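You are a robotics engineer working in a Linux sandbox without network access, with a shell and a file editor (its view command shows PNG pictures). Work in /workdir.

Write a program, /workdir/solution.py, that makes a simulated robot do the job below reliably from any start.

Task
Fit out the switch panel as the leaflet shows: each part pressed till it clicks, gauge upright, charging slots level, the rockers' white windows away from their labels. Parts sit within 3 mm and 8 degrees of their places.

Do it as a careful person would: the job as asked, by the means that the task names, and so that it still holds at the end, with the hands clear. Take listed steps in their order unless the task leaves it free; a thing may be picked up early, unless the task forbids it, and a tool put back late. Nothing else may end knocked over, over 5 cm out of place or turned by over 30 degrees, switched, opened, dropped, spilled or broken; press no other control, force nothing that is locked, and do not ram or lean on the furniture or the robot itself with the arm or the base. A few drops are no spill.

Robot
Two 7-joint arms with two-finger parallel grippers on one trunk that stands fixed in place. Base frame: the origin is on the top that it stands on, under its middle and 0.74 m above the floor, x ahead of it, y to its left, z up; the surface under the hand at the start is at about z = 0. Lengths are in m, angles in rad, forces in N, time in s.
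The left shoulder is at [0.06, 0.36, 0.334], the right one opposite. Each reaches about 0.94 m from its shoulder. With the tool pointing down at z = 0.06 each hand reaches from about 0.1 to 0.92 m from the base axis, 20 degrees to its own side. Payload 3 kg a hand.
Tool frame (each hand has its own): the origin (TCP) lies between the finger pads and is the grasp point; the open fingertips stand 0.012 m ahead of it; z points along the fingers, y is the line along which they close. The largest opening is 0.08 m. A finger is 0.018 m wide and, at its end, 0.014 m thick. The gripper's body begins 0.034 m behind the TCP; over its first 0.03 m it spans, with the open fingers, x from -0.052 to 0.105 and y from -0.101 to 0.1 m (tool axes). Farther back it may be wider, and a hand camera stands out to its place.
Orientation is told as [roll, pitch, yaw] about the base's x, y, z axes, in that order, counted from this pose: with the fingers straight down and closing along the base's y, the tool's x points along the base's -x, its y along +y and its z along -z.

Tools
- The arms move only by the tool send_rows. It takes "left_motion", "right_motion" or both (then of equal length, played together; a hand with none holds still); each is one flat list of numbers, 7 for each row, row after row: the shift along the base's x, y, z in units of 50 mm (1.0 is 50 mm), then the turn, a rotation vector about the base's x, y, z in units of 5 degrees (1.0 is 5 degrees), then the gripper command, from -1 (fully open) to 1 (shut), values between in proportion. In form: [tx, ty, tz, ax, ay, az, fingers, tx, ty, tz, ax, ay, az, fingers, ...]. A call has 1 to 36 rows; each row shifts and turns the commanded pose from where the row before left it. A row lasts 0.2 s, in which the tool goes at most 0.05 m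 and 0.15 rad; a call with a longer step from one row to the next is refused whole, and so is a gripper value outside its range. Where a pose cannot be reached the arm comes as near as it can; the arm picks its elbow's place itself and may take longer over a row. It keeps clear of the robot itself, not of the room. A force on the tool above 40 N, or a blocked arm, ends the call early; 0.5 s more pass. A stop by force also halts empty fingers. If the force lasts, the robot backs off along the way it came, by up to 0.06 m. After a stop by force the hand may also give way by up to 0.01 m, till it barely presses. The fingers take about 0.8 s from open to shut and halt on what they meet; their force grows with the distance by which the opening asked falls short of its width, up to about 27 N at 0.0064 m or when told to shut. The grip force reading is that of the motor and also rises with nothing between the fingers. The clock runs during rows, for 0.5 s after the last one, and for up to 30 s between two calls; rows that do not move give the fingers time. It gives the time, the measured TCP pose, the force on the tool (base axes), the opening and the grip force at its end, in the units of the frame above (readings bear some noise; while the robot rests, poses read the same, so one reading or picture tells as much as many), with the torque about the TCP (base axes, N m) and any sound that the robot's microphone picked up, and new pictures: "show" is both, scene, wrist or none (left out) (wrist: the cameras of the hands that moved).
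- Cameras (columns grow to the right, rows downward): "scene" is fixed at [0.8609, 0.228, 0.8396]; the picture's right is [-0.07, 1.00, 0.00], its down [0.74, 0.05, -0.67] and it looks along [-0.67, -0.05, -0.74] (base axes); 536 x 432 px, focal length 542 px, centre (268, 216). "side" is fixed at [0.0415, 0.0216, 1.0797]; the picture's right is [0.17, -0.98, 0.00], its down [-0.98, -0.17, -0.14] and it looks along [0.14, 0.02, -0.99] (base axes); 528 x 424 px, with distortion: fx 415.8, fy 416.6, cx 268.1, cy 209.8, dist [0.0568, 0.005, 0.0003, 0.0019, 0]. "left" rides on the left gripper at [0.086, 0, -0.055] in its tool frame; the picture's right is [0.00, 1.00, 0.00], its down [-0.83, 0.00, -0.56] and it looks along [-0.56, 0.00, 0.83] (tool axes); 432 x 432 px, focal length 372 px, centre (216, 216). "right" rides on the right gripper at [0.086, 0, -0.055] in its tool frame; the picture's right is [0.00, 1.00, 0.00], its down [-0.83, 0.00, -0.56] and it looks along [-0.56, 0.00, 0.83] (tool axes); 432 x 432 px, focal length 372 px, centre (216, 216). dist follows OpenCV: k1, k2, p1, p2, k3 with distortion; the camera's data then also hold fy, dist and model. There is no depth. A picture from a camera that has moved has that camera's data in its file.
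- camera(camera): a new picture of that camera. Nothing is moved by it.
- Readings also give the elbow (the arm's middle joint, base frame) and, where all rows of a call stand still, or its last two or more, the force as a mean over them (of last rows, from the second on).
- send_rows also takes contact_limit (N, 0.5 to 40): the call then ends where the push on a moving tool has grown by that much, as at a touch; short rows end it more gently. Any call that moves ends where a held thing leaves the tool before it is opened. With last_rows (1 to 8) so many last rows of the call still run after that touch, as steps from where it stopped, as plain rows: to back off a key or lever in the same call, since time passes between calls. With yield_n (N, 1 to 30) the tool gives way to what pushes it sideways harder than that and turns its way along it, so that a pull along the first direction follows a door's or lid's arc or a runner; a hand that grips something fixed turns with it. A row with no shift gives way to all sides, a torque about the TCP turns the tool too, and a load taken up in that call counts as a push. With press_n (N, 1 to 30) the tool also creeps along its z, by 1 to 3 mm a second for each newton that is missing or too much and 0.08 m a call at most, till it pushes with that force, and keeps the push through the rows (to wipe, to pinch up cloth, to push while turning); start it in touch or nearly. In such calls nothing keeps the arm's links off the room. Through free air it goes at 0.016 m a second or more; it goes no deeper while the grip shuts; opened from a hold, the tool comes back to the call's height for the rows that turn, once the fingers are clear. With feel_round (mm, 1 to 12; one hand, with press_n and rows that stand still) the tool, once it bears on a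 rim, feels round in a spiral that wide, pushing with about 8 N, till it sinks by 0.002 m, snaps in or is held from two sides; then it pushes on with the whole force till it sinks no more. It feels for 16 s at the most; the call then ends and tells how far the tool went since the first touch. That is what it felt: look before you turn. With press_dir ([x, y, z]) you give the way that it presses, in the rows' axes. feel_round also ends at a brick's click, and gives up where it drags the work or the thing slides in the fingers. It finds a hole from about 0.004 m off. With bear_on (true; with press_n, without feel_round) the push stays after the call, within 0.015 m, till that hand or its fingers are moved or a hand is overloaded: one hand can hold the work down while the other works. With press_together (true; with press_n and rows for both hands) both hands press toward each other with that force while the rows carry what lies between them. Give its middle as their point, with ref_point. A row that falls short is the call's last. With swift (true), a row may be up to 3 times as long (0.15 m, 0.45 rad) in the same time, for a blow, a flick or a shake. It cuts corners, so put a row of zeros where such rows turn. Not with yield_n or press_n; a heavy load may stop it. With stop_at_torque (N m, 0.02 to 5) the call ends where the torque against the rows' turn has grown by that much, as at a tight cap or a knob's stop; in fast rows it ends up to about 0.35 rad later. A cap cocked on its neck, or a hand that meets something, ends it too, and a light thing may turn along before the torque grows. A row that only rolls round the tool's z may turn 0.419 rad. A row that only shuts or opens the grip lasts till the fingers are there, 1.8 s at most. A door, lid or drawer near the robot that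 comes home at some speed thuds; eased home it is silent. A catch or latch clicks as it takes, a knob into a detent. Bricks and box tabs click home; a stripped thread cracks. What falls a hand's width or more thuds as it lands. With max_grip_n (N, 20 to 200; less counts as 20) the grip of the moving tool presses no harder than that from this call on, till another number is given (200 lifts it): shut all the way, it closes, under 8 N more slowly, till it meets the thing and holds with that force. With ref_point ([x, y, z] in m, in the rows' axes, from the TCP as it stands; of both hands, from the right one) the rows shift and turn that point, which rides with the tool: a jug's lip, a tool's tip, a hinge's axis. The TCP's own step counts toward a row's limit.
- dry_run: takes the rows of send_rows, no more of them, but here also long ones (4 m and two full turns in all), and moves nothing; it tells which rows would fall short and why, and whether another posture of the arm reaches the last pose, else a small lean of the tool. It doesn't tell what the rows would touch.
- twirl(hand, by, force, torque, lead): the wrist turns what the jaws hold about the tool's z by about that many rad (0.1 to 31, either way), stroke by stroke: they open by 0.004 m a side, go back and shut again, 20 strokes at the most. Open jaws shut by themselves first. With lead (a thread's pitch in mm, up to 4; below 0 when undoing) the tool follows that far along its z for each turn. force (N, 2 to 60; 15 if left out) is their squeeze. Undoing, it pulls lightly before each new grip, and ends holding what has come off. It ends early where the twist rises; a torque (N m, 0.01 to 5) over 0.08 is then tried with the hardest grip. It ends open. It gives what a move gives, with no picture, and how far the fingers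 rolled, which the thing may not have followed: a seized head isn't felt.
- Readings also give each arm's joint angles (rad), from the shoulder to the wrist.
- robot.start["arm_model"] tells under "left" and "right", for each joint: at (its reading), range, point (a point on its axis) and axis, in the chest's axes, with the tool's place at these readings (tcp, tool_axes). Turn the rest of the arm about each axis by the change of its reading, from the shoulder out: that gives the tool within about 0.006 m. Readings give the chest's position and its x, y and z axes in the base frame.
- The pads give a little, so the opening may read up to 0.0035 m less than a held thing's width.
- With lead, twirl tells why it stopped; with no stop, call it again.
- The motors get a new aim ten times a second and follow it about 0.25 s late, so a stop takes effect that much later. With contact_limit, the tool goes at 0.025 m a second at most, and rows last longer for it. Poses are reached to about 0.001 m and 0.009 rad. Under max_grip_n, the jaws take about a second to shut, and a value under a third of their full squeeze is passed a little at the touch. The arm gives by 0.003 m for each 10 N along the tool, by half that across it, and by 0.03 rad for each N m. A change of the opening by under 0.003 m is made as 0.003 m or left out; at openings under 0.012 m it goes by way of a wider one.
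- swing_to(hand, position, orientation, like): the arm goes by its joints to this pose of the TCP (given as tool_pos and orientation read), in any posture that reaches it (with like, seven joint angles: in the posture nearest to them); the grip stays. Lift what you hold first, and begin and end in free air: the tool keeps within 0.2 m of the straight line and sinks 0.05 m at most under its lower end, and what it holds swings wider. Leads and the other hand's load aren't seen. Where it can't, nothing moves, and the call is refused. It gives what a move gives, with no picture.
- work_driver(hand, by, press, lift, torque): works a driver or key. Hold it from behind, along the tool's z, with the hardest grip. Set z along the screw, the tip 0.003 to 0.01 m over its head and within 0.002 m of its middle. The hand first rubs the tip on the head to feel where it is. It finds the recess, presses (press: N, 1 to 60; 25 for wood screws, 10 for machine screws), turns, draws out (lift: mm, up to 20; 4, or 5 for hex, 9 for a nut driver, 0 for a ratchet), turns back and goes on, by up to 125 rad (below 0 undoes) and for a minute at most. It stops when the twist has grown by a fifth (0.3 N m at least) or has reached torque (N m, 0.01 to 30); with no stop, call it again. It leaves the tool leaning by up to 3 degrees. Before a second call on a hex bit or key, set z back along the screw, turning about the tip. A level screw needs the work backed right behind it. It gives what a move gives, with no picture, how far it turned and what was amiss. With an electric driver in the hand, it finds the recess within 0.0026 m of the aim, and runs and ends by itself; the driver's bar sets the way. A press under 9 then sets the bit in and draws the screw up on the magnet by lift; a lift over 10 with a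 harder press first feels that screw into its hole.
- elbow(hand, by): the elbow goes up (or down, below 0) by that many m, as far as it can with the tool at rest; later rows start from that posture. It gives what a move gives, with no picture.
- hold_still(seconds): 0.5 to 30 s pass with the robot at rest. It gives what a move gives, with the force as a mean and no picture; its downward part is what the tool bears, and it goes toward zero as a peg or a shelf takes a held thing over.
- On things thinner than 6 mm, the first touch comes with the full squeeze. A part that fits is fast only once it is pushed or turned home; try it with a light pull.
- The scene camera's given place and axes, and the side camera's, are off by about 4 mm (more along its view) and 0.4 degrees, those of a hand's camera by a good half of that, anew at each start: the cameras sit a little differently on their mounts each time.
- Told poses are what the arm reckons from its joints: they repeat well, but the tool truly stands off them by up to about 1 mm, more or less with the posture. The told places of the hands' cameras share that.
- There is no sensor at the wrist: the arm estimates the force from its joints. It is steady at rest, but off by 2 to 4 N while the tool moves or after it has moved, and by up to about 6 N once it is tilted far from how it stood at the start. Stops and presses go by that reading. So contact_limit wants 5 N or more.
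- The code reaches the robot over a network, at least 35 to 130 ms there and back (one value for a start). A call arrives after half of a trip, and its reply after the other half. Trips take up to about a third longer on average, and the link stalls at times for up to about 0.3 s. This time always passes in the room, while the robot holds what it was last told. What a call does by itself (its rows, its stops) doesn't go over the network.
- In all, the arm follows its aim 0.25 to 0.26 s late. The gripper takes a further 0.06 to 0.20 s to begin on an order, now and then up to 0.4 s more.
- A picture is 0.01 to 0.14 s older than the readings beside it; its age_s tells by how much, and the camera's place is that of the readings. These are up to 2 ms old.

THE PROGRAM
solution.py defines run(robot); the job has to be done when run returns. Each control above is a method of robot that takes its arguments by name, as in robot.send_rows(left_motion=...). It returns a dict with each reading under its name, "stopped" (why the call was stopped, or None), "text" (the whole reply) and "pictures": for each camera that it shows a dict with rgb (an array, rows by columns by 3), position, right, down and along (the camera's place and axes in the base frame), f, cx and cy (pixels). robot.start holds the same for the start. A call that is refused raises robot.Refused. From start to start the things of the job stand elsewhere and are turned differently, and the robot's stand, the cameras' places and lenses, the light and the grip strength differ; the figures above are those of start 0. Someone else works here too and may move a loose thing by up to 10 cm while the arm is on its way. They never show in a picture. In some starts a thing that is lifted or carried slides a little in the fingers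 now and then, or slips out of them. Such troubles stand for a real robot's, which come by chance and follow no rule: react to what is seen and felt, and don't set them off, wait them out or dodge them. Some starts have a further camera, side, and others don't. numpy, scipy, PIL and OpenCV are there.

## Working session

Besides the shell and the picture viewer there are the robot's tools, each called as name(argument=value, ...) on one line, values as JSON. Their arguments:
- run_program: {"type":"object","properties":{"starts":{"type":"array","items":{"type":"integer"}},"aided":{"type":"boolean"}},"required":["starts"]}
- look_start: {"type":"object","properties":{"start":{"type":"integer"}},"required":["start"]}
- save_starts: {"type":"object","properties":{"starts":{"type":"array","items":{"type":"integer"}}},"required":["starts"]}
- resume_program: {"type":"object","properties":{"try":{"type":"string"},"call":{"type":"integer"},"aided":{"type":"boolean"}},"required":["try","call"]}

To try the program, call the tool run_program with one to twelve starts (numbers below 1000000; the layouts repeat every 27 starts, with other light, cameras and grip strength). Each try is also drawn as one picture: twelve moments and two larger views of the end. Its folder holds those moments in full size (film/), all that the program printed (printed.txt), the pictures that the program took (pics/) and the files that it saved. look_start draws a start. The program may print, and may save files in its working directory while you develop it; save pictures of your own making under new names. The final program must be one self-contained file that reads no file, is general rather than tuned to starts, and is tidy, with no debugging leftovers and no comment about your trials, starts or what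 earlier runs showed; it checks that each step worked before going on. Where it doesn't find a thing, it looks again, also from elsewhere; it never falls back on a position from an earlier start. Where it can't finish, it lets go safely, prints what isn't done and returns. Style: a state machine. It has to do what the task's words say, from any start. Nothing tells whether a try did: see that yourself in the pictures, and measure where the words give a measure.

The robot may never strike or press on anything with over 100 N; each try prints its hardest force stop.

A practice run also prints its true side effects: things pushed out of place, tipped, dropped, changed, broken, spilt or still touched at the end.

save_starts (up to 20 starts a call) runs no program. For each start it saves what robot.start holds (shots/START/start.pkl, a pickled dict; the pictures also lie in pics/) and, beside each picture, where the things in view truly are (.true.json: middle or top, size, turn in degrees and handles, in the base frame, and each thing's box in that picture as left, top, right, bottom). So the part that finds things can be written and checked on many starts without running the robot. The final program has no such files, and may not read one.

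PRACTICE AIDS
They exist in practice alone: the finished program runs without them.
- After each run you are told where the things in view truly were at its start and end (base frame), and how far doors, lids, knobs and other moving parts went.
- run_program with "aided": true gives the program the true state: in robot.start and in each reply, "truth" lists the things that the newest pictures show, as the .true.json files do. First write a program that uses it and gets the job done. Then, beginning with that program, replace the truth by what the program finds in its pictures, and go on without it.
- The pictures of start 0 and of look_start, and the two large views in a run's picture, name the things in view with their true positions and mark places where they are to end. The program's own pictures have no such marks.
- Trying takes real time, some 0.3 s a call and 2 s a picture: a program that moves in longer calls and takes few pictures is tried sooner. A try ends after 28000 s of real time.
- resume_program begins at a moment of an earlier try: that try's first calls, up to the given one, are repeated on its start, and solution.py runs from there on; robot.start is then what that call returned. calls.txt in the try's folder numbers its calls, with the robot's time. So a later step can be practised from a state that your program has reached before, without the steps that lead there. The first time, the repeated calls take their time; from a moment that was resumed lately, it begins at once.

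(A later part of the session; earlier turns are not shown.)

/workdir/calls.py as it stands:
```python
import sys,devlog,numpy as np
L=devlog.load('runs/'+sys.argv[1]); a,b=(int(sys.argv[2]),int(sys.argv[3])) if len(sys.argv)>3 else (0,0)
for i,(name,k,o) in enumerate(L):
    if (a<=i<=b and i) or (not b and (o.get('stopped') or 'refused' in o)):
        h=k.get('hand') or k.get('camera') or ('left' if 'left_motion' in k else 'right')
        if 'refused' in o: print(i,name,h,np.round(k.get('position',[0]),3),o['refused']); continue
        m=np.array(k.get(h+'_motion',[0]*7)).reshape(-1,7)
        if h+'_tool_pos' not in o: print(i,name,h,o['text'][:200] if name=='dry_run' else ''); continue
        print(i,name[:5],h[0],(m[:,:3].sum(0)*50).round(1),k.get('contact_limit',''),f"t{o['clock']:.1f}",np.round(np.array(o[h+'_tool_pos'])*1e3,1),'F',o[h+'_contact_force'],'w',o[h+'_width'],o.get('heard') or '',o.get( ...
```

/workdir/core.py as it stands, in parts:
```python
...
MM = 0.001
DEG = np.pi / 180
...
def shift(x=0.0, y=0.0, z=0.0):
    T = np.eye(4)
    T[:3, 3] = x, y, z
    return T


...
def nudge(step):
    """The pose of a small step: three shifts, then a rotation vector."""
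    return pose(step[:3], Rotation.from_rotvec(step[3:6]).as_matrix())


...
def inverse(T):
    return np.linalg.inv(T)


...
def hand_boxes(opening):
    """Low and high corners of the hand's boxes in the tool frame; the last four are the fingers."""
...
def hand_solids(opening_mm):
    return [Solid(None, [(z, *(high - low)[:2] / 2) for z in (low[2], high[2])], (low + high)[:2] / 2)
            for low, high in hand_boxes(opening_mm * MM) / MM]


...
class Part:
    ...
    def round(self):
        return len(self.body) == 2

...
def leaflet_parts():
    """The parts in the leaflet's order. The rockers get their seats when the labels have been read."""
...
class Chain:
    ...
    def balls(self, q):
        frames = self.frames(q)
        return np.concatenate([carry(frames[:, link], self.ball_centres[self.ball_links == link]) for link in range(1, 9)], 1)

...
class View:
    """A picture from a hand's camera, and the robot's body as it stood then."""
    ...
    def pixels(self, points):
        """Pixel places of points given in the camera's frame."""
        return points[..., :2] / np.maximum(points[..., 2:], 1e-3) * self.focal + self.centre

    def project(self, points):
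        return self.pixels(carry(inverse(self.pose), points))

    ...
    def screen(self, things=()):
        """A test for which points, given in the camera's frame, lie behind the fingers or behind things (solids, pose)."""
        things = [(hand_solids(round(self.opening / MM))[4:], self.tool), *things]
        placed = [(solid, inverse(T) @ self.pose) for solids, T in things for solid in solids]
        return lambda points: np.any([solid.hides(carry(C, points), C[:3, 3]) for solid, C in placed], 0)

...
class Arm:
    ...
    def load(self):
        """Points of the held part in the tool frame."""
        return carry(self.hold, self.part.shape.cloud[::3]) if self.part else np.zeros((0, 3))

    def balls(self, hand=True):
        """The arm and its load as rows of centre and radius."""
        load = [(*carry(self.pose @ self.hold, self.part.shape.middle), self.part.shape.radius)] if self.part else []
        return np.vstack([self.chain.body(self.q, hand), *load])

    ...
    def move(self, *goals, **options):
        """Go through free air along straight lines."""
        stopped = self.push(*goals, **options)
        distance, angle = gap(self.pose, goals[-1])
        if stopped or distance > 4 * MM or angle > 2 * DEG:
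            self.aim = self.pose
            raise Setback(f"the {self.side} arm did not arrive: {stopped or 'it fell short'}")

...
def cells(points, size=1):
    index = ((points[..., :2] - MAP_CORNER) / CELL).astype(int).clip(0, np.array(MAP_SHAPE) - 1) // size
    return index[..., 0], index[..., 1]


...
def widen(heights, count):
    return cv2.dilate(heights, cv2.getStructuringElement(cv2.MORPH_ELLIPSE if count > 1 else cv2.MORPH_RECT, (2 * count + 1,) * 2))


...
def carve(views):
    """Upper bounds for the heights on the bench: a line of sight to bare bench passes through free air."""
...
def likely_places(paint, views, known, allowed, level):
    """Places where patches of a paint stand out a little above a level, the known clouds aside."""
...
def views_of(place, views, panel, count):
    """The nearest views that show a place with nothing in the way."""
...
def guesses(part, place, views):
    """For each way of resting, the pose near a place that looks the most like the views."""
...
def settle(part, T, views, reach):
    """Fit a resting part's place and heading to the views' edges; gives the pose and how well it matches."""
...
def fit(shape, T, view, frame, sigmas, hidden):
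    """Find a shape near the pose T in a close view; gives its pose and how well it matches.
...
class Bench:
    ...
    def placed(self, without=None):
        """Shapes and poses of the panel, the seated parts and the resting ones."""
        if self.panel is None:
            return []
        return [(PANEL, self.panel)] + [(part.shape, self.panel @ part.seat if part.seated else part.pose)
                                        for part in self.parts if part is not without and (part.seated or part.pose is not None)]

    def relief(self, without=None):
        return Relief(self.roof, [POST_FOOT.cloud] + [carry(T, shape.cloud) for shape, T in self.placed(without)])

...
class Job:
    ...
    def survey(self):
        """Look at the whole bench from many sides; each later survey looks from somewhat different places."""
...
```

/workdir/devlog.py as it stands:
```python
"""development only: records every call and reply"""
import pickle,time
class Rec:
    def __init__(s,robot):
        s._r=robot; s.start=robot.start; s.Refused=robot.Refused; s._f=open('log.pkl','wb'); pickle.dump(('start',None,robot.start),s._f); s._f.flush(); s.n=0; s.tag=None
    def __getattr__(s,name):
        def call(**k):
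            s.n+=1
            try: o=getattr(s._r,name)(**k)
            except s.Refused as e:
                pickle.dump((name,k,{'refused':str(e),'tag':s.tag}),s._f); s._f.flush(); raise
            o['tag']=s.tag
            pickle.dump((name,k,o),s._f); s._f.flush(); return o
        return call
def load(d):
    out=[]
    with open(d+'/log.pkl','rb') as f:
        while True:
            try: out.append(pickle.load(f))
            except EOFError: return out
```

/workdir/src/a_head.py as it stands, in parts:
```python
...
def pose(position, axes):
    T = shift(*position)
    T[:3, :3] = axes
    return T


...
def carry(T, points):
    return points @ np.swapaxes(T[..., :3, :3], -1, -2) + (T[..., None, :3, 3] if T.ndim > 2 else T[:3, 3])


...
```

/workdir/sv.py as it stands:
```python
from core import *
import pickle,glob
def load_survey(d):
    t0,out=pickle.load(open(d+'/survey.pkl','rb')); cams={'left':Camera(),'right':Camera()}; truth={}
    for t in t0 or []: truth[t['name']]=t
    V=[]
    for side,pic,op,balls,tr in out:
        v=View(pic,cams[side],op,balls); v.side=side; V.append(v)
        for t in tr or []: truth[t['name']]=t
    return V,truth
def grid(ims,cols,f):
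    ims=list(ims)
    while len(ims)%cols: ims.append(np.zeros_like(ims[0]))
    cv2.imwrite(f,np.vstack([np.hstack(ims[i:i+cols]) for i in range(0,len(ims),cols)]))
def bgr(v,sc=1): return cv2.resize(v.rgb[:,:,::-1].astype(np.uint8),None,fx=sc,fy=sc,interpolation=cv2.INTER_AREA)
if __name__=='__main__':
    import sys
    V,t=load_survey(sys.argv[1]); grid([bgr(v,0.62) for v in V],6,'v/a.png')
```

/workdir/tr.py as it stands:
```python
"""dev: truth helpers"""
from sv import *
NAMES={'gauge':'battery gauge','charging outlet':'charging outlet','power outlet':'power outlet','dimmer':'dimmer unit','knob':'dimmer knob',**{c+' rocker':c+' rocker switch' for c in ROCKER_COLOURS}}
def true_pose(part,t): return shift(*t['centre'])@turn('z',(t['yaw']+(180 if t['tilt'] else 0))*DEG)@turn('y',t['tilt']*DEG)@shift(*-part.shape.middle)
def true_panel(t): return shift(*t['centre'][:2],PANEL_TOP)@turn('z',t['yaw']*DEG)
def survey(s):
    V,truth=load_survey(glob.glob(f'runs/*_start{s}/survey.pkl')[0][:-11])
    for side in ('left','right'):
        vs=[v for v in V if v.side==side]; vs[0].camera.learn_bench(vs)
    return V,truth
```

```bash
cd /workdir && export OPENBLAS_NUM_THREADS=1; sed -i "s/'w',o\[h+'_width'\],/'w',o[h+'_width'],o[h+'_finger_force'],/; s/o.get('stopped') or '')$/(o.get('stopped') or '')[:70])/" calls.py; python3 calls.py 016_start28 469 480; echo; python3 calls.py 016_start31 91 95; echo;  python3 calls.py 016_start31 362 370; echo; python3 calls.py 016_start38 60 64; echo; python3 calls.py 016_start38 203 211
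```

```text
469 camera left 
470 send_ l [  0.4 -27.6 -21.5] 10 t694.6 [410.7  11.5 287.6] F [0.5, 1.0, -0.9] w 0.033 0.0  
471 send_ l [0. 0. 0.]  t695.8 [410.7  11.8 287.2] F [1.1, 4.0, -1.2] w 0.02 44.4  
472 send_ r [0. 0. 0.]  t697.0 [409.9 -22.5 269.6] F [-1.5, 1.1, -1.4] w 0.0521 0.1  
473 send_ r [ -0.  -80.   60.1]  t698.7 [ 409.5 -103.1  329.1] F [-1.4, 1.9, -0.7] w 0.0521 0.1  
474 send_ l [ -0.4 129.8  92.8]  t700.7 [409.5 141.7 381.1] F [0.6, 1.0, -0.9] w 0.02 43.8  
475 swing r [0 0 0]  t703.4 [ 492.8 -464.6  431.1] F [-1.8, 1.8, -1.7] w 0.0521 0.1  
476 swing r [0 0 0]  t705.9 [ 213.1 -754.4  503.8] F [-0.2, 1.1, -0.1] w 0.0521 0.1  
477 swing l [0 0 0]  t710.5 [456.1  45.6 290. ] F [-0.3, -0.5, 0.7] w 0.02 43.9  
478 swing l [0 0 0]  t712.9 [ 234.  -118.3  156.4] F [-1.1, 0.0, -1.4] w 0.0 34.2  stopped (left hand): the held thing left the tool; the commanded pose 
479 swing l [0 0 0]  t715.3 [603.6 150.8 459.2] F [0.9, -0.7, 0.3] w 0.0 34.4  
480 swing l [0 0 0]  t717.7 [466.8 287.8 820.4] F [1.7, -1.7, -1.8] w 0.0 34.3  

91 send_ r [ -0.4   0.9 -20.3]  t147.8 [180.5 -25.3  83.2] F [1.2, -0.7, 0.9] w 0.0521 0.1  
92 send_ r [  0.   0. -40.] 10 t150.0 [181.2 -25.6  42.9] F [0.5, 0.1, 0.3] w 0.0521 0.0  
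93 send_ r [0. 0. 0.]  t151.3 [181.1 -25.6  42.9] F [0.4, 0.1, 0.4] w 0.0343 38.6  
94 send_ r [ 0.  0. 90.]  t152.9 [180.7 -25.8 133.5] F [1.8, -1.0, -0.7] w 0.0343 38.3  
95 swing r [0 0 0]  t154.0 [184.6 -15.7 135.2] F [1.0, 0.2, 0.4] w 0.0 29.3 thud stopped (right hand): the held thing left the tool; the commanded pose

362 send_ l [0. 0. 0.]  t556.4 [409.5  53.8 250.2] F [-1.4, 0.1, 0.7] w 0.0483 0.0  
363 send_ l [  2.4 -20.8 -16.1]  t557.4 [412.5  32.6 234.4] F [-0.5, -0.6, 1.4] w 0.0483 0.0  
364 camera left 
365 send_ l [ -0.2 -24.6 -23.6] 10 t559.7 [411.9   8.3 210.4] F [-0.6, -1.0, 1.4] w 0.0483 0.0  
366 send_ l [0. 0. 0.]  t560.9 [411.4   8.4 210.3] F [-3.9, -0.8, 1.5] w 0.0332 38.0  
367 send_ r [0. 0. 0.]  t562.0 [410.8 -18.4 197.1] F [0.9, -1.4, -0.4] w 0.0394 0.1  
368 send_ r [  0.  -73.2  68.1]  t563.8 [409.7 -91.7 264.5] F [2.0, -1.1, -0.9] w 0.0394 0.1  
369 send_ l [ -2.3 118.6 107.8]  t565.3 [409.7  74.6 269.3] F [-1.1, -0.5, 0.7] w 0.0 29.5 thud stopped in row 6 (left hand): the held thing left the tool; the comman
370 send_ l [ 0.3 52.2 48.7]  t567.8 [409.9 127.1 318.1] F [-1.0, -0.1, 0.8] w 0.0 29.5  

60 send_ l [  1.4   0.7 -20.1]  t108.2 [ 235. -136.   81.] F [-0.2, -0.5, 0.5] w 0.072 0.0  
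61 send_ l [  0.   0. -40.] 10 t110.4 [ 234.3 -136.3   41.9] F [-1.2, -2.1, 0.8] w 0.072 0.1  
62 send_ l [0. 0. 0.]  t111.7 [ 234.3 -136.2   41.8] F [-1.3, -2.0, 0.8] w 0.055 26.9  
63 send_ l [ 0.  0. 90.]  t113.1 [ 234.7 -135.9  115.2] F [-1.6, -1.0, 0.6] w 0.0 10.2  stopped in row 4 (left hand): the held thing left the tool; the comman
64 send_ l [-0.6 -0.2 16.2]  t114.3 [ 234.2 -135.7  131.3] F [-0.9, -2.1, 0.8] w 0.0 20.8  

203 send_ r [0. 0. 0.]  t331.5 [410.3 -54.1 339.2] F [1.4, -0.2, 2.1] w 0.047 0.0  
204 send_ r [ -0.5  16.9 -17.7]  t332.2 [409.3 -37.1 320.8] F [2.3, -0.3, 2.5] w 0.047 0.0  
205 camera right 
206 send_ r [  0.3  27.  -23. ] 10 t334.6 [410.2  -9.7 298.1] F [2.1, -1.5, 0.9] w 0.047 0.0  
207 send_ r [0. 0. 0.]  t335.8 [410.1  -9.6 298.1] F [2.0, -1.5, 1.2] w 0.032 26.5  
208 send_ l [0. 0. 0.]  t336.9 [410.1  22.6 278.5] F [-2.6, -0.7, 0.0] w 0.0398 0.0  
209 send_ l [ 0.  73.2 68.1]  t338.5 [409.8  96.3 346.6] F [-1.1, -1.6, 0.2] w 0.0398 0.2  
210 send_ r [ 1.000e-01 -1.171e+02  1.088e+02]  t340.6 [ 410.1 -127.   407. ] F [0.6, 0.9, 2.0] w 0.0 20.5 thud stopped in row 8 (right hand): the held thing left the tool; the comma
211 send_ r [-0.1 -0.  -0. ]  t343.4 [ 409.8 -126.8  406.7] F [1.9, 0.5, 1.9] w 0.0 21.3  
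```

```bash
cd /workdir && export OPENBLAS_NUM_THREADS=1; tail -12 runs/016_start38/trace.txt | cut -c1-150; ls runs/016_start38/st | tail -8; cat > st.py <<'EOF'
from tr import *
import sys,time,devlog,glob
np.set_printoptions(linewidth=200,suppress=True,precision=3)
def state(run,n):
    f=sorted(glob.glob(f'runs/{run}/st/{n:04d}_*.pkl') if isinstance(n,int) else [f'runs/{run}/st/{n}.pkl']); return pickle.load(open(f[0],'rb'))[0]
def reliefpic(b,m,f='v/a.png',R=90):
    r=b.relief().heights; im=cv2.applyColorMap((np.minimum(cv2.dilate(r,np.ones((2,2))),0.15)/0.15*255).astype(np.uint8),cv2.COLORMAP_TURBO)
    i,j=cells(m); im=cv2.resize(im[max(i-R,0):i+R,j-R:j+R][::-1,::-1],None,fx=3,fy=3,interpolation=cv2.INTER_NEAREST); cv2.imwrite(f,im); return im
EOF
cat > t37.py <<'EOF'
from st import *
job=state('016_start38','0261_choose'); p=job.part; print(p.pose); reliefpic(job.bench,p.pose[:3,3])
for q in job.bench.parts: print(q.name,None if q.pose is None else q.pose[:3,3].round(3))
EOF
python3 t37.py
```

```text
261 t=423/435 choose [power outlet]
   !! there is no room to pick the power outlet
261 t=423/435 recover [power outlet]
261 t=423/435 survey [power outlet]
307 t=505/509 choose [power outlet]
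   !! there is no room to pick the power outlet
307 t=505/509 recover [power outlet]
307 t=505/509 survey [power outlet]
353 t=590/588 choose [power outlet]
   !! there is no room to pick the power outlet
353 t=590/588 recover [power outlet]
353 t=590/588 survey [power outlet]
0261_recover.pkl
0261_survey.pkl
0307_choose.pkl
0307_recover.pkl
0307_survey.pkl
0353_choose.pkl
0353_recover.pkl
0353_survey.pkl
[[-0.136 -0.204 -0.969  0.477]
 [ 0.028 -0.979  0.202  0.897]
 [-0.99   0.     0.139  0.016]
 [ 0.     0.     0.     1.   ]]
gauge [0.298 0.001 0.051]
charging outlet [0.226 0.006 0.05 ]
power outlet [0.477 0.897 0.016]
dimmer [ 0.349 -0.121  0.017]
knob [ 0.098 -0.079  0.   ]
red rocker [0.253 0.334 0.013]
green rocker [0.176 0.227 0.013]
blue rocker [ 0.401 -0.005  0.013]
yellow rocker [0.313 0.228 0.013]
```

```bash
cd /workdir && export OPENBLAS_NUM_THREADS=1; cat tr.py; cat >> st.py <<'EOF'
def views_in(run,a,b,job):
    L=devlog.load('runs/'+run); st={}; V=[]; arms={x.side:x for x in job.arms}; truth={}
    for i,(name,k,o) in enumerate(L[:b+1]):
        st.update(o)
        if name=='camera' and i>=a:
            job.link.readings.update(st); arm=arms[k['camera']]
            V.append(View(o['pictures'][arm.side],arm.camera,arm.opening,np.vstack([arm.balls(hand=False),arm.other.balls()]))); V[-1].n=i
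            for t in o.get('truth') or []: truth[t['name']]=t
    return V,truth
EOF
cat > t37.py <<'EOF'
from st import *
job=state('016_start38','0261_choose'); p=job.part; b=job.bench
V,truth=views_in('016_start38',212,261,job); t=truth['power outlet']; print({k:t[k] for k in ('centre','tilt','yaw')})
c=np.array(t['centre']); ims=[]
vs=views_of(c*[1,1,0],V,b.panel,6)
for v in vs: ims.append(cv2.resize(cv2.getRectSubPix(bgr(v),(130,130),tuple(map(float,v.project(c)))),(390,390),interpolation=cv2.INTER_CUBIC))
grid(ims,3,'v/a.png')
p.pose=None; roof=carve(V); known=[carry(T, shape.corners) for shape, T in b.placed()]
pl=likely_places(p.paint,V,known,(widen(roof,3)>0)&(roof<0.12),0); print(pl, roof[cells(c)])
print([r[2,2] for r in p.rests])
for s,T in guesses(p,c*[1,1,0],vs[:4]): R,m=settle(p,T,vs[:4],4); print(round(s,2),T[2,2].round(2),R[:3,3],m)
EOF
python3 t37.py
```

```text
"""dev: truth helpers"""
from sv import *
NAMES={'gauge':'battery gauge','charging outlet':'charging outlet','power outlet':'power outlet','dimmer':'dimmer unit','knob':'dimmer knob',**{c+' rocker':c+' rocker switch' for c in ROCKER_COLOURS}}
def true_pose(part,t): return shift(*t['centre'])@turn('z',(t['yaw']+(180 if t['tilt'] else 0))*DEG)@turn('y',t['tilt']*DEG)@shift(*-part.shape.middle)
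def true_panel(t): return shift(*t['centre'][:2],PANEL_TOP)@turn('z',t['yaw']*DEG)
def survey(s):
    V,truth=load_survey(glob.glob(f'runs/*_start{s}/survey.pkl')[0][:-11])
    for side in ('left','right'):
        vs=[v for v in V if v.side==side]; vs[0].camera.learn_bench(vs)
    return V,truth
{'centre': [0.399, -0.098, 0.021], 'tilt': 0, 'yaw': 8.0}
[[ 0.34   0.671  0.   ]
 [ 0.166  0.407  0.   ]
 [ 0.193  0.877  0.   ]
 [-0.029  0.421  0.   ]
 [ 0.004 -0.269  0.   ]
 [ 0.337  0.752  0.   ]
 [ 0.199  0.817  0.   ]
 [-0.066  0.301  0.   ]
 [ 0.064  0.448  0.   ]
 [ 0.202  0.754  0.   ]
 [ 0.202  0.655  0.   ]
 [ 0.202  0.704  0.   ]] 0.054
[np.float64(1.0), np.float64(0.13917310096006547), np.float64(-1.0)]
0.47 1.0 [ 0.398 -0.099  0.03 ] 0.6548898141223702
0.13 0.14 [ 0.383 -0.102  0.016] 0.26938638391694714
0.23 -1.0 [ 0.393 -0.098  0.011] 0.34181681734629094
```

View /workdir/v/a.png

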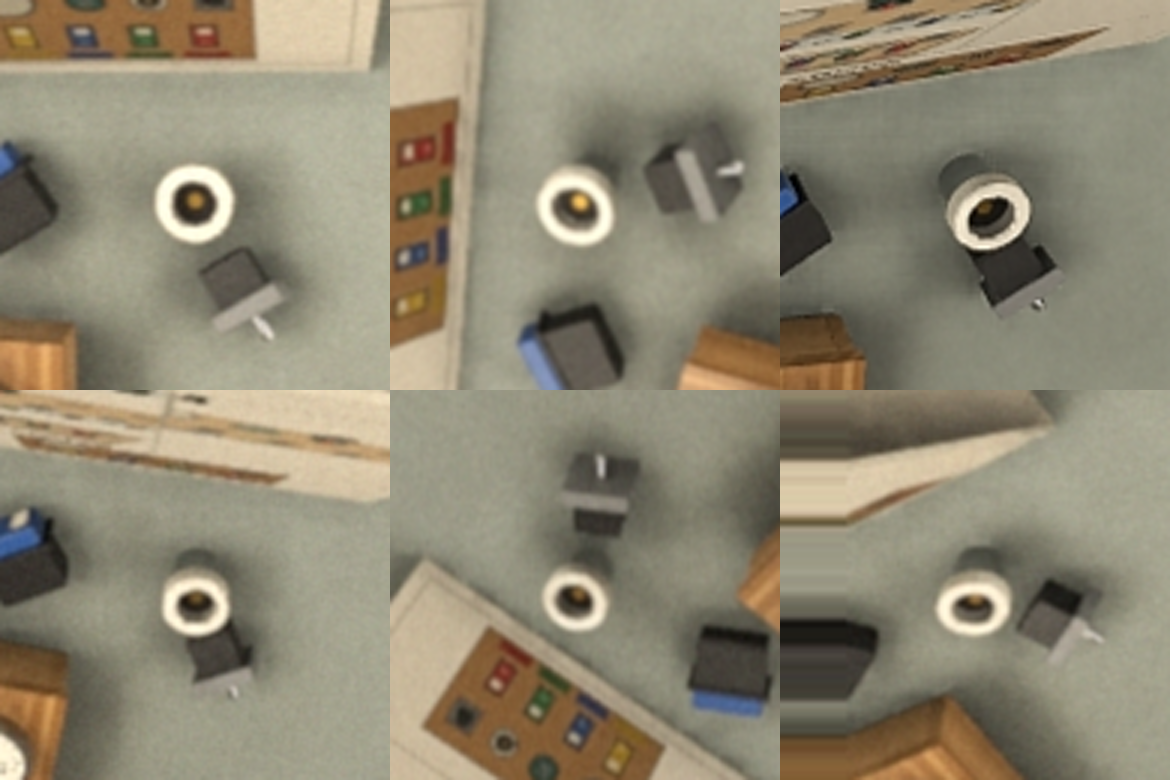

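```bash
cd /workdir && export OPENBLAS_NUM_THREADS=1; grep -A12 -n 'lower \[charging' runs/016_start31/trace.txt | cut -c1-60 | grep -v fit; python3 calls.py 016_start31 164 192 | cut -c1-130; for s in 33 42 47; do grep -B7 -E '!! the (left|right) (arm|fingers)|cannot be seated' runs/016_start$s/trace.txt | cut -c1-170; done
```

```text
55:181 t=309/347 lower [charging outlet]
56-182 t=312/350 press [charging outlet]
57-192 t=320/364 check [charging outlet]
60-193 t=320/365 tap [charging outlet]
61-204 t=332/375 check [charging outlet]
64-206 t=334/378 choose [charging outlet]
65-206 t=334/381 approach [power outlet] left body 13.3
66-214 t=349/390 inspect [power outlet]
164 camera right 
165 send_ r [0. 0. 0.]  t286.4 [410.2 -55.8 249.4] F [-0.6, -1.8, -0.6] w 0.0497 0.1  
166 send_ r [  0.8  24.4 -16.6]  t287.4 [411.  -31.3 232.6] F [0.7, -2.8, -1.9] w 0.0497 0.0  
167 camera right 
168 send_ r [ -0.2  26.5 -22.2] 10 t289.8 [411.   -3.9 210.5] F [0.7, -2.5, -0.5] w 0.0497 0.1  
169 send_ r [0. 0. 0.]  t291.6 [410.2  -4.2 210.4] F [-0.3, -2.5, -1.0] w 0.0346 37.6  
170 send_ l [0. 0. 0.]  t292.8 [410.2  19.7 188.8] F [-0.5, -0.3, 0.7] w 0.0427 0.1  
171 send_ l [ 0.  65.7 75.4]  t294.4 [410.3  86.  264.9] F [-0.4, -0.3, 0.6] w 0.0427 0.0  
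172 send_ r [  -0.5 -127.6  103.1]  t296.5 [ 410.4 -132.9  314. ] F [0.8, -1.7, -1.7] w 0.0346 38.2  
173 swing l [0 0 0]  t299.2 [514.7 454.5 396. ] F [-0.2, -1.2, 0.6] w 0.0427 0.1  
174 swing l [0 0 0]  t301.9 [212.9 754.3 503.4] F [-0.2, -0.3, 2.0] w 0.0427 0.0  
175 swing r [0 0 0]  t304.7 [314.4 189.8 159.8] F [1.2, -1.1, 0.1] w 0.0346 37.7  
176 dry_run right every row is in reach
177 send_ r [  0.   0. -30.]  t305.7 [315.2 189.4 130.5] F [1.1, 0.8, 0.2] w 0.0346 37.9  
178 camera right 
179 send_ r [ -3.1  -0.1 -23.2]  t307.7 [312.1 188.9 106.5] F [-0.3, -1.2, 0.2] w 0.0346 37.9  
180 send_ r [  0.   0. -10.] 10 t308.6 [312.2 189.1  96.6] F [0.5, -0.3, 0.2] w 0.0346 38.1  
181 camera right 
182 send_ r [  0.    0.  -32.5] 8 t311.5 [312.  189.4  64.8] F [-0.7, 0.0, 0.8] w 0.0346 37.5  
183 send_ r [ 0.   0.  -2.2]  t312.2 [312.  189.4  64.7] F [-1.6, -1.9, 5.7] w 0.0346 38.1  
184 send_ r [ 0.   0.  -2.2]  t313.0 [312.  189.4  64.7] F [-2.7, -3.9, 9.7] w 0.0346 37.7  
185 send_ r [ 0.   0.  -2.2]  t313.8 [312.1 189.6  64.7] F [-5.0, -7.0, 15.2] w 0.0346 37.7  
186 send_ r [ 0.   0.  -2.2]  t314.5 [312.2 189.8  64.7] F [-5.3, -7.6, 18.4] w 0.0346 37.8  
187 send_ r [ 0.   0.  -2.2]  t315.2 [312.3 190.   64.6] F [-7.8, -10.2, 23.1] w 0.0346 37.5  
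188 send_ r [ 0.   0.  -2.2]  t316.0 [312.4 190.1  64.6] F [-7.6, -9.9, 27.9] w 0.0346 38.2  
189 send_ r [ 0.   0.  -2.2]  t317.0 [312.8 190.3  65.3] F [-2.2, -1.4, -0.4] w 0.0346 38.4  stopped in row 1 (right hand): the fo
190 send_ r [0. 0. 0.]  t317.8 [312.6 190.3  64.6] F [-0.6, -1.1, -0.5] w 0.0346 37.8  
191 send_ r [0. 0. 0.]  t319.1 [312.6 190.3  64.6] F [-0.6, -1.4, -0.9] w 0.0424 0.0  
192 send_ r [ 0.  0. 50.]  t320.1 [312.1 190.  114.3] F [-0.1, -0.5, -0.8] w 0.0424 0.0  
211 t=337/372 decide [dimmer]
211 t=337/372 lay_down [dimmer]
222 t=349/383 choose [dimmer]
222 t=349/386 approach [dimmer] right body 16.2
230 t=367/397 inspect [dimmer]
      fit dimmer m 0.93 moved [-0.3  1.2 -0.6] [ 0.1 -0.  -0.2] truth-err [-0.2  2.4 -0.2] tilt 76/76 yaw 89/-91.0
231 t=367/398 pick [dimmer] right body 16.2
   !! the right arm did not arrive: stopped in row 2 (right hand): the force on the tool changed by as much as was asked; the commanded pose now lies on the row's line, a
      fit panel m 1.00 moved [-0.3 -0.3 -0.5] [-0.2 -0.1 -0.1] truth-err [ 0.3 -1.6 -0.9] tilt 0/0 yaw 177/177.0
      fit power  m 0.66 moved [ 0.7  0.3 -0.7] [ 0.9 -1.3 -0.1] truth-err [-0.4 -2.  -1.8] tilt 2/0 yaw 27/-168.0
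204 t=318/382 choose [power outlet]
204 t=318/382 approach [dimmer] left rough 7.3
212 t=334/393 inspect [dimmer]
      fit dimmer m 0.78 moved [ 0.2 -2.7 -0.5] [-0.1 -0.   1.1] truth-err [ 0.5 -2.1 -0. ] tilt 77/76 yaw 103/-78.0
213 t=334/394 pick [dimmer] left rough 13.3
   !! the left arm did not arrive: it fell short
--
      fit red ro m 0.77 moved [-0.1  0.1 -0.1] [-0.1 -0.6  0.2] truth-err [ 0.9 -2.3  0.2] tilt 35/35 yaw -89/-90.0
372 t=555/612 decide [red rocker]
372 t=555/612 carry_to_seat [red rocker] left head 1.9
377 t=565/622 sight [red rocker]
      fit red ro m 0.61 moved [ 1.9  0.2 -2. ] [-0.1 -0.  -0.2] truth-err [ 0.4 -0.9  0.4] tilt 0/1 yaw 177/177.0
      fit red ro m 0.62 moved [ 1.9  0.2 -2. ] [-0.1 -0.1 -0.2] truth-err [ 0.4 -1.   0.4] tilt 0/1 yaw 177/177.0
      fit panel m 0.97 moved [ 0.9 -0.3  0.5] [ 0.   0.3 -0.1] truth-err [-0.1 -0.7  0.4] tilt 0/0 yaw 177/177.0
   !! the red rocker cannot be seated as it is held
--
      fit yellow m 0.88 moved [ 0.4 -0.1 -0.4] [-0.1  0.  -0.2] truth-err [-0.6 -1.8 -0.1] tilt 84/84 yaw -149/30.0
565 t=821/885 pick [yellow rocker] left body 9.7
570 t=829/890 decide [yellow rocker]
570 t=829/891 hold_out [yellow rocker] right head 1.7
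578 t=841/902 hand_over [yellow rocker]
      fit yellow m 0.70 moved [ 2.7 -0.6 -0.6] [ 0.2 -0.2  0.7] truth-err [-0.9  0.9 -1.5] tilt 53/53 yaw -90/90.0
      fit yellow m 0.80 moved [-0.1 -0.3  0.2] [ 0.  -0.1 -0.3] truth-err [-1.1  0.7 -1.5] tilt 53/53 yaw 90/90.0
   !! the right fingers found 25 mm, not the yellow rocker
      fit dimmer m 0.80 moved [-1.5  0.7 -1.5] [-0.  -0.5  0.4] truth-err [-0.9  2.  -0.4] tilt 47/46 yaw -90/90.0
      fit dimmer m 0.69 moved [-0.1 -0.   0.3] [-0.1  1.6 -0. ] truth-err [-0.8  2.1  0.7] tilt 46/46 yaw -90/90.0
208 t=320/350 decide [dimmer]
208 t=320/350 carry_to_seat [dimmer] right head 1.6
213 t=331/361 sight [dimmer]
      fit dimmer m 0.78 moved [1.4 0.4 1.1] [ 0.   4.5 -0. ] truth-err [ 1.3 -0.3 -1.4] tilt 5/5 yaw 180/0.0
      fit panel m 1.00 moved [ 0.1  0.  -0.7] [-0.  0. -0.] truth-err [-0.6  0.1 -1.1] tilt 0/0 yaw -1/-1.0
   !! the dimmer cannot be seated as it is held
--
      fit panel m 1.00 moved [0.3 0.  1.4] [-0.1  0.1  0.1] truth-err [-1.1  1.4  0.9] tilt 0/0 yaw -1/-1.0
431 t=636/659 align [green rocker]
      fit green  m 0.64 moved [ 1.1 -0.2 -1.1] [-0.1  0.3 -0.2] truth-err [-5.7 -0.1  7.1] tilt 1/8 yaw -1/-1.0
      fit green  m 0.65 moved [ 1.5 -0.3 -1.3] [-0.1  0.1 -0.2] truth-err [-5.9 -0.2  7.4] tilt 0/8 yaw -1/-1.0
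      fit panel m 1.00 moved [0.  0.1 1.4] [0.1 0.  0. ] truth-err [-1.1  1.7  1. ] tilt 0/0 yaw -1/-1.0
      fit green  m 0.67 moved [ 0.2 -0.1 -0.2] [-0.4 -0.6  0.1] truth-err [-6.5  0.2  7.2] tilt 1/7 yaw -1/-1.0
      fit panel m 1.00 moved [-0.   0.1  1.5] [0.2 0.  0. ] truth-err [-1.1  1.7  1.1] tilt 0/0 yaw -1/-1.0
   !! the left arm did not arrive: it fell short
```

```bash
cd /workdir && export OPENBLAS_NUM_THREADS=1; cat > t38.py <<'EOF'
import sys,glob,devlog,numpy as np,re
for d in sorted(sum([glob.glob('runs/'+p+'*/log.pkl') for p in sys.argv[1:]],[])):
    L=devlog.load(d[:-8]); T=[l.split() for l in open(d[:-7]+'trace.txt') if re.match(r'\d+ t=',l)]; out=[]
    for a,b in zip(T,T[1:]):
        if a[2] in('press','tap'):
            F=[];snap=''
            for name,k,o in L[int(a[0])+1:int(b[0])+1]:
                h='left' if 'left_motion' in k else 'right'; f=np.array(o[h+'_contact_force']); F.append(f)
                if o.get('heard'): snap='*'; break
                if o.get('stopped') and 'asked' not in o['stopped']: snap='S'
            F=np.array(F or [[0,0,0]]); i=F[:,2].argmax(); out.append(f"{a[3][1:4]}{'T' if a[2]=='tap' else ''} {F[i,2]:.0f}/{np.hypot(*F[i,:2]):.0f}{snap}")
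    print(d[5:16],' '.join(out))
EOF
python3 t38.py 016; python3 calls.py 016_start31 196 203 | cut -c1-260; python3 calls.py 016_start33 232 236 | cut -c1-200;  ls runs/016_start47/fit | grep -E '04(2|3)'; python3 - <<'EOF'
import devlog
L=devlog.load('runs/016_start31'); print(L[189][2]['stopped'])
EOF
```

```text
016_start28 gau 22/9* cha 18/5* pow 22/12* dim 20/11* kno 22/10* red 20/8* gre 25/13* blu 19/9* yel 19/7*
016_start31 gau 27/16* cha 28/12S chaT 23/12* pow 23/8S powT 19/9*
016_start33 gau 22/6* cha 22/7* pow 22/12* dim 20/9* kno 22/10* red 23/11* gre 20/6*
016_start38 gau 36/11 gauT 1/2* cha 25/10*
016_start42 gau 20/7* cha 20/10* pow 15/6* dim 21/6* kno 20/8* red 14/4* gre 23/9* blu 9/3* yel 20/8*
016_start47 gau 18/6* cha 17/5* pow 21/14* dim 19/4* kno 25/13* red 20/6* gre 23/9* blu 15/7* yel 14/6*
196 send_ r [  0.   0. -19.] 6 t324.8 [307.  190.5  77.1] F [-0.3, -0.3, 0.5] w 0.0 26.3  stopped in row 1 (right hand): the force on the tool changed by as muc
197 send_ r [ 0.   0.  -2.2]  t325.6 [306.9 190.5  77. ] F [-1.2, -1.9, 4.6] w 0.0 27.0  
198 send_ r [ 0.   0.  -2.2]  t326.3 [306.9 190.5  76.9] F [-2.4, -4.2, 9.3] w 0.0 26.3  
199 send_ r [ 0.   0.  -2.2]  t327.1 [306.9 190.5  76.8] F [-3.5, -6.5, 14.1] w 0.0 27.0  
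200 send_ r [ 0.   0.  -2.2]  t327.8 [306.8 190.6  76.6] F [-5.3, -9.5, 20.8] w 0.0 26.6  
201 send_ r [ 0.   0.  -2.2]  t328.6 [306.5 190.   75.7] F [-5.3, -10.5, 22.9] w 0.0 26.8 snap 
202 send_ r [0.  0.  9.6]  t329.3 [306.6 189.9  75.8] F [0.1, 0.5, 0.1] w 0.0 25.9  
203 send_ r [ 5.8 -0.2 39.6]  t330.3 [312.3 189.2 114.4] F [0.9, -1.0, -1.0] w 0.0 26.2  
232 send_ r [0. 0. 0.]  t368.5 [381.5 219.4  82.7] F [2.0, -1.1, 0.5] w 0.0326 0.0  
233 send_ r [ -0.4   1.2 -20.6]  t369.5 [381.1 220.2  62. ] F [2.9, -1.3, 0.4] w 0.0326 0.0  
234 send_ r [  0.   0. -40.] 10 t371.4 [381.9 221.   42.6] F [1.3, -0.7, 2.5] w 0.0326 0.3  stopped in row 2 (right hand): the force on the tool changed by as muc
235 send_ r [-0.5 -0.6 69.4]  t372.8 [380.6 219.4 111.7] F [1.1, -1.4, -1.8] w 0.0326 0.0  
236 send_ r [0. 0. 0.]  t376.8 [380.7 219.6 111.6] F [1.1, -1.3, -1.6] w 0.0406 0.0  
0429_sight_gre.jpg
0429_sight_pan.jpg
0432_align_gre.jpg
0432_align_pan.jpg
0434_align_gre.jpg
0434_align_pan.jpg
stopped in row 1 (right hand): the force on the tool passed its limit at 40 N (the readings are from after the stop); the commanded pose is now the measured one
```

```bash
cd /workdir && export OPENBLAS_NUM_THREADS=1; grep -A22 '^42[0-9] .*sight \[green' runs/016_start47/trace.txt | cut -c1-150; python3 - <<'EOF'
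import cv2,numpy as np,glob
f=sorted(glob.glob('runs/016_start47/fit/04[2-4]*gre.jpg'))[:3]; print(f)
cv2.imwrite('v/a.png',np.hstack([cv2.imread(x)[200:664,232:632] for x in f]))
EOF
```

```text
428 t=633/655 sight [green rocker]
      fit green  m 0.70 moved [ 3.8 -0.5  2.6] [-0.2 -1.9 -0.5] truth-err [-5.2 -0.   6.4] tilt 2/5 yaw -0/-1.0
      fit panel m 1.00 moved [0.3 0.  1.4] [-0.1  0.1  0.1] truth-err [-1.1  1.4  0.9] tilt 0/0 yaw -1/-1.0
431 t=636/659 align [green rocker]
      fit green  m 0.64 moved [ 1.1 -0.2 -1.1] [-0.1  0.3 -0.2] truth-err [-5.7 -0.1  7.1] tilt 1/8 yaw -1/-1.0
      fit green  m 0.65 moved [ 1.5 -0.3 -1.3] [-0.1  0.1 -0.2] truth-err [-5.9 -0.2  7.4] tilt 0/8 yaw -1/-1.0
      fit panel m 1.00 moved [0.  0.1 1.4] [0.1 0.  0. ] truth-err [-1.1  1.7  1. ] tilt 0/0 yaw -1/-1.0
      fit green  m 0.67 moved [ 0.2 -0.1 -0.2] [-0.4 -0.6  0.1] truth-err [-6.5  0.2  7.2] tilt 1/7 yaw -1/-1.0
      fit panel m 1.00 moved [-0.   0.1  1.5] [0.2 0.  0. ] truth-err [-1.1  1.7  1.1] tilt 0/0 yaw -1/-1.0
   !! the left arm did not arrive: it fell short
435 t=640/667 recover [green rocker]
436 t=641/669 decide [green rocker]
436 t=641/669 carry_to_seat [green rocker] left head 4.5
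439 t=643/671 sight [green rocker]
      fit green  m 0.56 moved [-1.5  0.2  1.1] [-0.1  1.4  0.2] truth-err [-5.8  0.1  6.4] tilt 1/8 yaw -1/-1.0
      fit green  m 0.56 moved [-1.5  0.2  1.2] [-0.1  1.5  0.2] truth-err [-5.7  0.1  6.4] tilt 1/8 yaw -1/-1.0
      fit panel m 1.00 moved [ 0.  -0.3  1.1] [-0.1  0.  -0. ] truth-err [-1.1  1.3  0.6] tilt 0/0 yaw -1/-1.0
442 t=646/676 align [green rocker]
      fit green  m 0.58 moved [ 0.6 -0.  -0.7] [-0.1 -0.6 -0.1] truth-err [-6.   0.6  7.5] tilt 1/6 yaw -1/-1.0
      fit green  m 0.61 moved [-3.4  0.2  0.5] [-0.2  3.9 -0.2] truth-err [-4.2  0.8  6.1] tilt 4/6 yaw -1/-1.0
      fit panel m 1.00 moved [-0.1  0.3  1.6] [ 0.2  0.  -0. ] truth-err [-1.2  1.7  1.2] tilt 0/0 yaw -1/-1.0
      fit green  m 0.63 moved [-2.6  0.3  2.4] [-0.2  1.2 -0.1] truth-err [-3.   0.7  2.8] tilt 1/3 yaw -1/-2.0
      fit green  m 0.66 moved [-1.9 -0.2  1. ] [ 0.3  8.1 -0.1] truth-err [-6.7  0.1  4.8] tilt 8/3 yaw -1/-2.0
['runs/016_start47/fit/0429_sight_gre.jpg', 'runs/016_start47/fit/0432_align_gre.jpg', 'runs/016_start47/fit/0434_align_gre.jpg']
```

View /workdir/v/a.png

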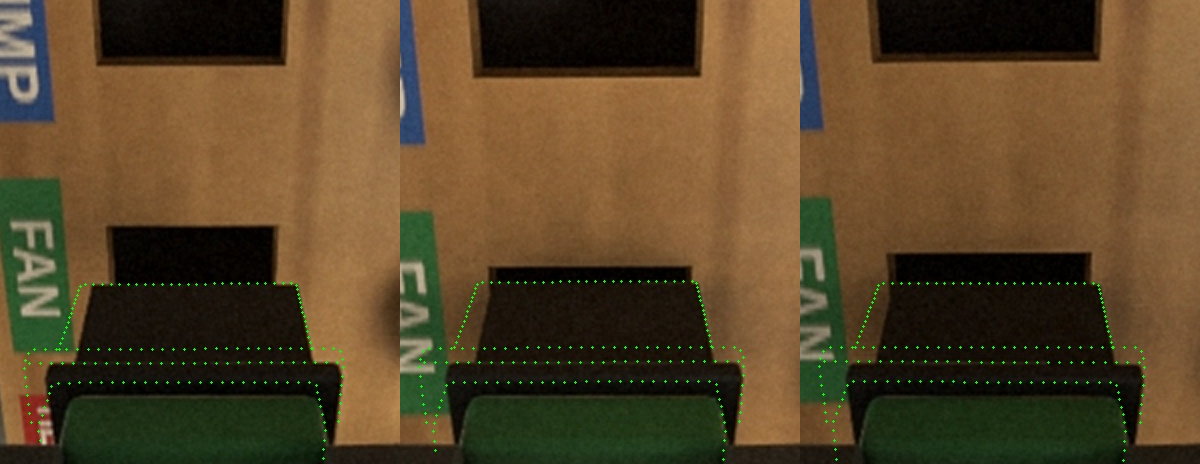

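View /workdir/runs/016_start47/fit/0432_align_gre.jpg

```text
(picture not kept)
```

```bash
cd /workdir && export OPENBLAS_NUM_THREADS=1; cat > mkset.py <<'EOF'
"""collect held-part sightings from dev runs"""
from st import *
import re
out=[]
for d in sorted(sum([glob.glob('runs/'+p+'*/log.pkl') for p in sys.argv[1:]],[])):
    run=d[5:-8]; L=devlog.load(d[:-8])
    for f in sorted(glob.glob(f'runs/{run}/st/*_sight.pkl')+glob.glob(f'runs/{run}/st/*_align.pkl')+glob.glob(f'runs/{run}/st/*_hand_over.pkl')):
        n=int(f.split('/')[-1][:4]); job,name=pickle.load(open(f,'rb'))
        if n+1>=len(L) or L[n+1][0]!='camera': continue
        o=L[n+1][2]; job.link.readings.update(o); arm=job.move.arm; h=job.holder
        t=next((t for t in o.get('truth') or [] if t['name']==NAMES[job.part.name]),None)
        if t is None: continue
        out.append(dict(id=f'{run[9:]}/{n}/{name[:4]}/{job.part.name[:3]}',part=job.part.name,pic=o['pictures'][arm.side],cam=arm.camera,op=arm.opening,own=h is arm,tool=h.pose,hold=h.hold,hop=h.opening,truth=t))
pickle.dump(out,open('v/held.pkl','wb')); print(len(out))
EOF
python3 mkset.py 016
cat > t39.py <<'EOF'
from st import *
import core
S=pickle.load(open('v/held.pkl','rb')); P={p.name:p for p in leaflet_parts()}
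def prep(s):
    v=View(s['pic'],s['cam'],s['op']); tool=v.tool if s['own'] else s['tool']
    return v,tool,v.screen([] if s['own'] else [(hand_solids(round(s['hop']/MM)),tool)]),P[s['part']]
def err(s,T): return (carry(T,P[s['part']].shape.middle)-s['truth']['centre'])*1e3
if __name__=='__main__':
  rng=np.random.default_rng(1); E=[]; t0=time.time(); k=int(sys.argv[1])
  for s in S[k::2]:
    v,tool,hid,p=prep(s); T=tool@s['hold']
    T=shift(*(-err(s,T)*1e-3))@T if np.linalg.norm(err(s,T))>3.5 else T
    x=rng.uniform(-1,1,6)*[6*MM,0,6*MM,0,0.2,0]; T0=tool@nudge(x)@inverse(tool)@T
    R,m=fit(p.shape,T0,v,tool,[4*MM,1.2*MM,4*MM,0.02,0.12,0.02],hid); e=err(s,R); tilt=np.arccos(R[2,2].clip(-1,1))/DEG-s['truth']['tilt']
    E.append([np.linalg.norm(e),abs(tilt),m])
    if E[-1][0]>3.3 or abs(tilt)>3: print(s['id'],e.round(1),round(tilt),round(m,2))
  E=np.array(E); print(len(E),(E[:,0]>3.3).sum(),(E[:,1]>3).sum(),np.median(E,0),np.percentile(E[:,2],[0,5,25]),(time.time()-t0)/len(E))
EOF
python3 t39.py 0 > v/o0 & python3 t39.py 1 > v/o1; wait; cat v/o0 v/o1
```

```text
115
28/174/alig/pow [-3.6  1.1 -2.1] 2 0.75
28/243/sigh/dim [-0.1 -0.2  3.8] -3 0.57
28/412/hand/gre [-1.3  4.5  2. ] 2 0.69
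28/429/alig/gre [-1.5 -1.4 -2.4] 9 0.72
31/68/alig/gau [-1.8  1.3 -2.5] 0 0.78
31/228/hand/pow [ 0.7  4.7 -0.5] 1 0.85
31/245/alig/pow [-0.1  4.2 -2.4] -1 0.78
31/360/hand/dim [ 1.6 -3.4  0.7] 0 0.82
33/268/sigh/dim [1.1 1.1 3.1] 9 0.6
42/363/hand/red [ 1.  -3.4  0.1] 0 0.85
47/65/sigh/gau [-5.4  1.3  2.3] 1 0.61
47/169/alig/pow [-3.7 -0.6  9.8] 4 0.6
47/213/sigh/dim [-0.8 -0.3  3.4] 3 0.51
47/414/hand/gre [ 0.  -0.1  1.7] -5 0.68
47/539/hand/yel [-0.9  0.5  0.3] -5 0.72
58 12 6 [1.755 0.435 0.772] [0.509 0.596 0.696] 0.15244795125106286
28/246/alig/dim [-2.5  1.5  1.5] 7 0.63
28/335/sigh/red [0.4 0.8 0.6] 4 0.69
31/163/hand/cha [ 0.6  5.7 -0.3] 0 0.95
31/180/alig/cha [-2.  -0.1 -0.5] 4 0.62
31/242/sigh/pow [ 0.4  3.4 -3. ] -1 0.78
31/321/hand/dim [ 0.4  5.5 -0.5] 1 0.83
31/442/hand/dim [ 3.3 -1.5  0.5] -1 0.89
33/271/alig/dim [0.9 0.5 3.8] 10 0.56
33/352/sigh/red [-0.3  1.9  5.2] 13 0.71
47/68/alig/gau [-4.2 -0.9  2.1] 1 0.57
47/336/hand/red [-0.1  3.4 -0.6] -1 0.64
57 8 5 [1.862 0.567 0.765] [0.534 0.587 0.712] 0.15301558427643358
```

```bash
cd /workdir && export OPENBLAS_NUM_THREADS=1; cat > t40.py <<'EOF'
from st import *
ims=[]
for s in (31,47):
    V,truth=survey(s); vs=[v for v in V if v.side=='left']
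    med=np.median([v.rgb for v in vs],0); print(vs[0].opening,vs[0].focal)
    im=cv2.resize((255*(med[290:,:,::-1]/255)**0.6).astype(np.uint8),None,fx=3,fy=3,interpolation=cv2.INTER_CUBIC); v=vs[0]
    for low,high in hand_boxes(v.opening)[6:]:
        for c in itertools.product(*zip(low,high)):
            u=v.pixels(carry(inverse(CAMERA_MOUNT),np.array(c))); cv2.circle(im,tuple(np.round((u+0.5-[0,290])*3).astype(int).tolist()),3,(0,0,255),-1)
    ims.append(im)
cv2.imwrite('v/a.png',np.vstack(ims))
EOF
python3 t40.py
```

```text
0.0799 [371.5 371.5]
0.0801 [371.5 371.5]
```

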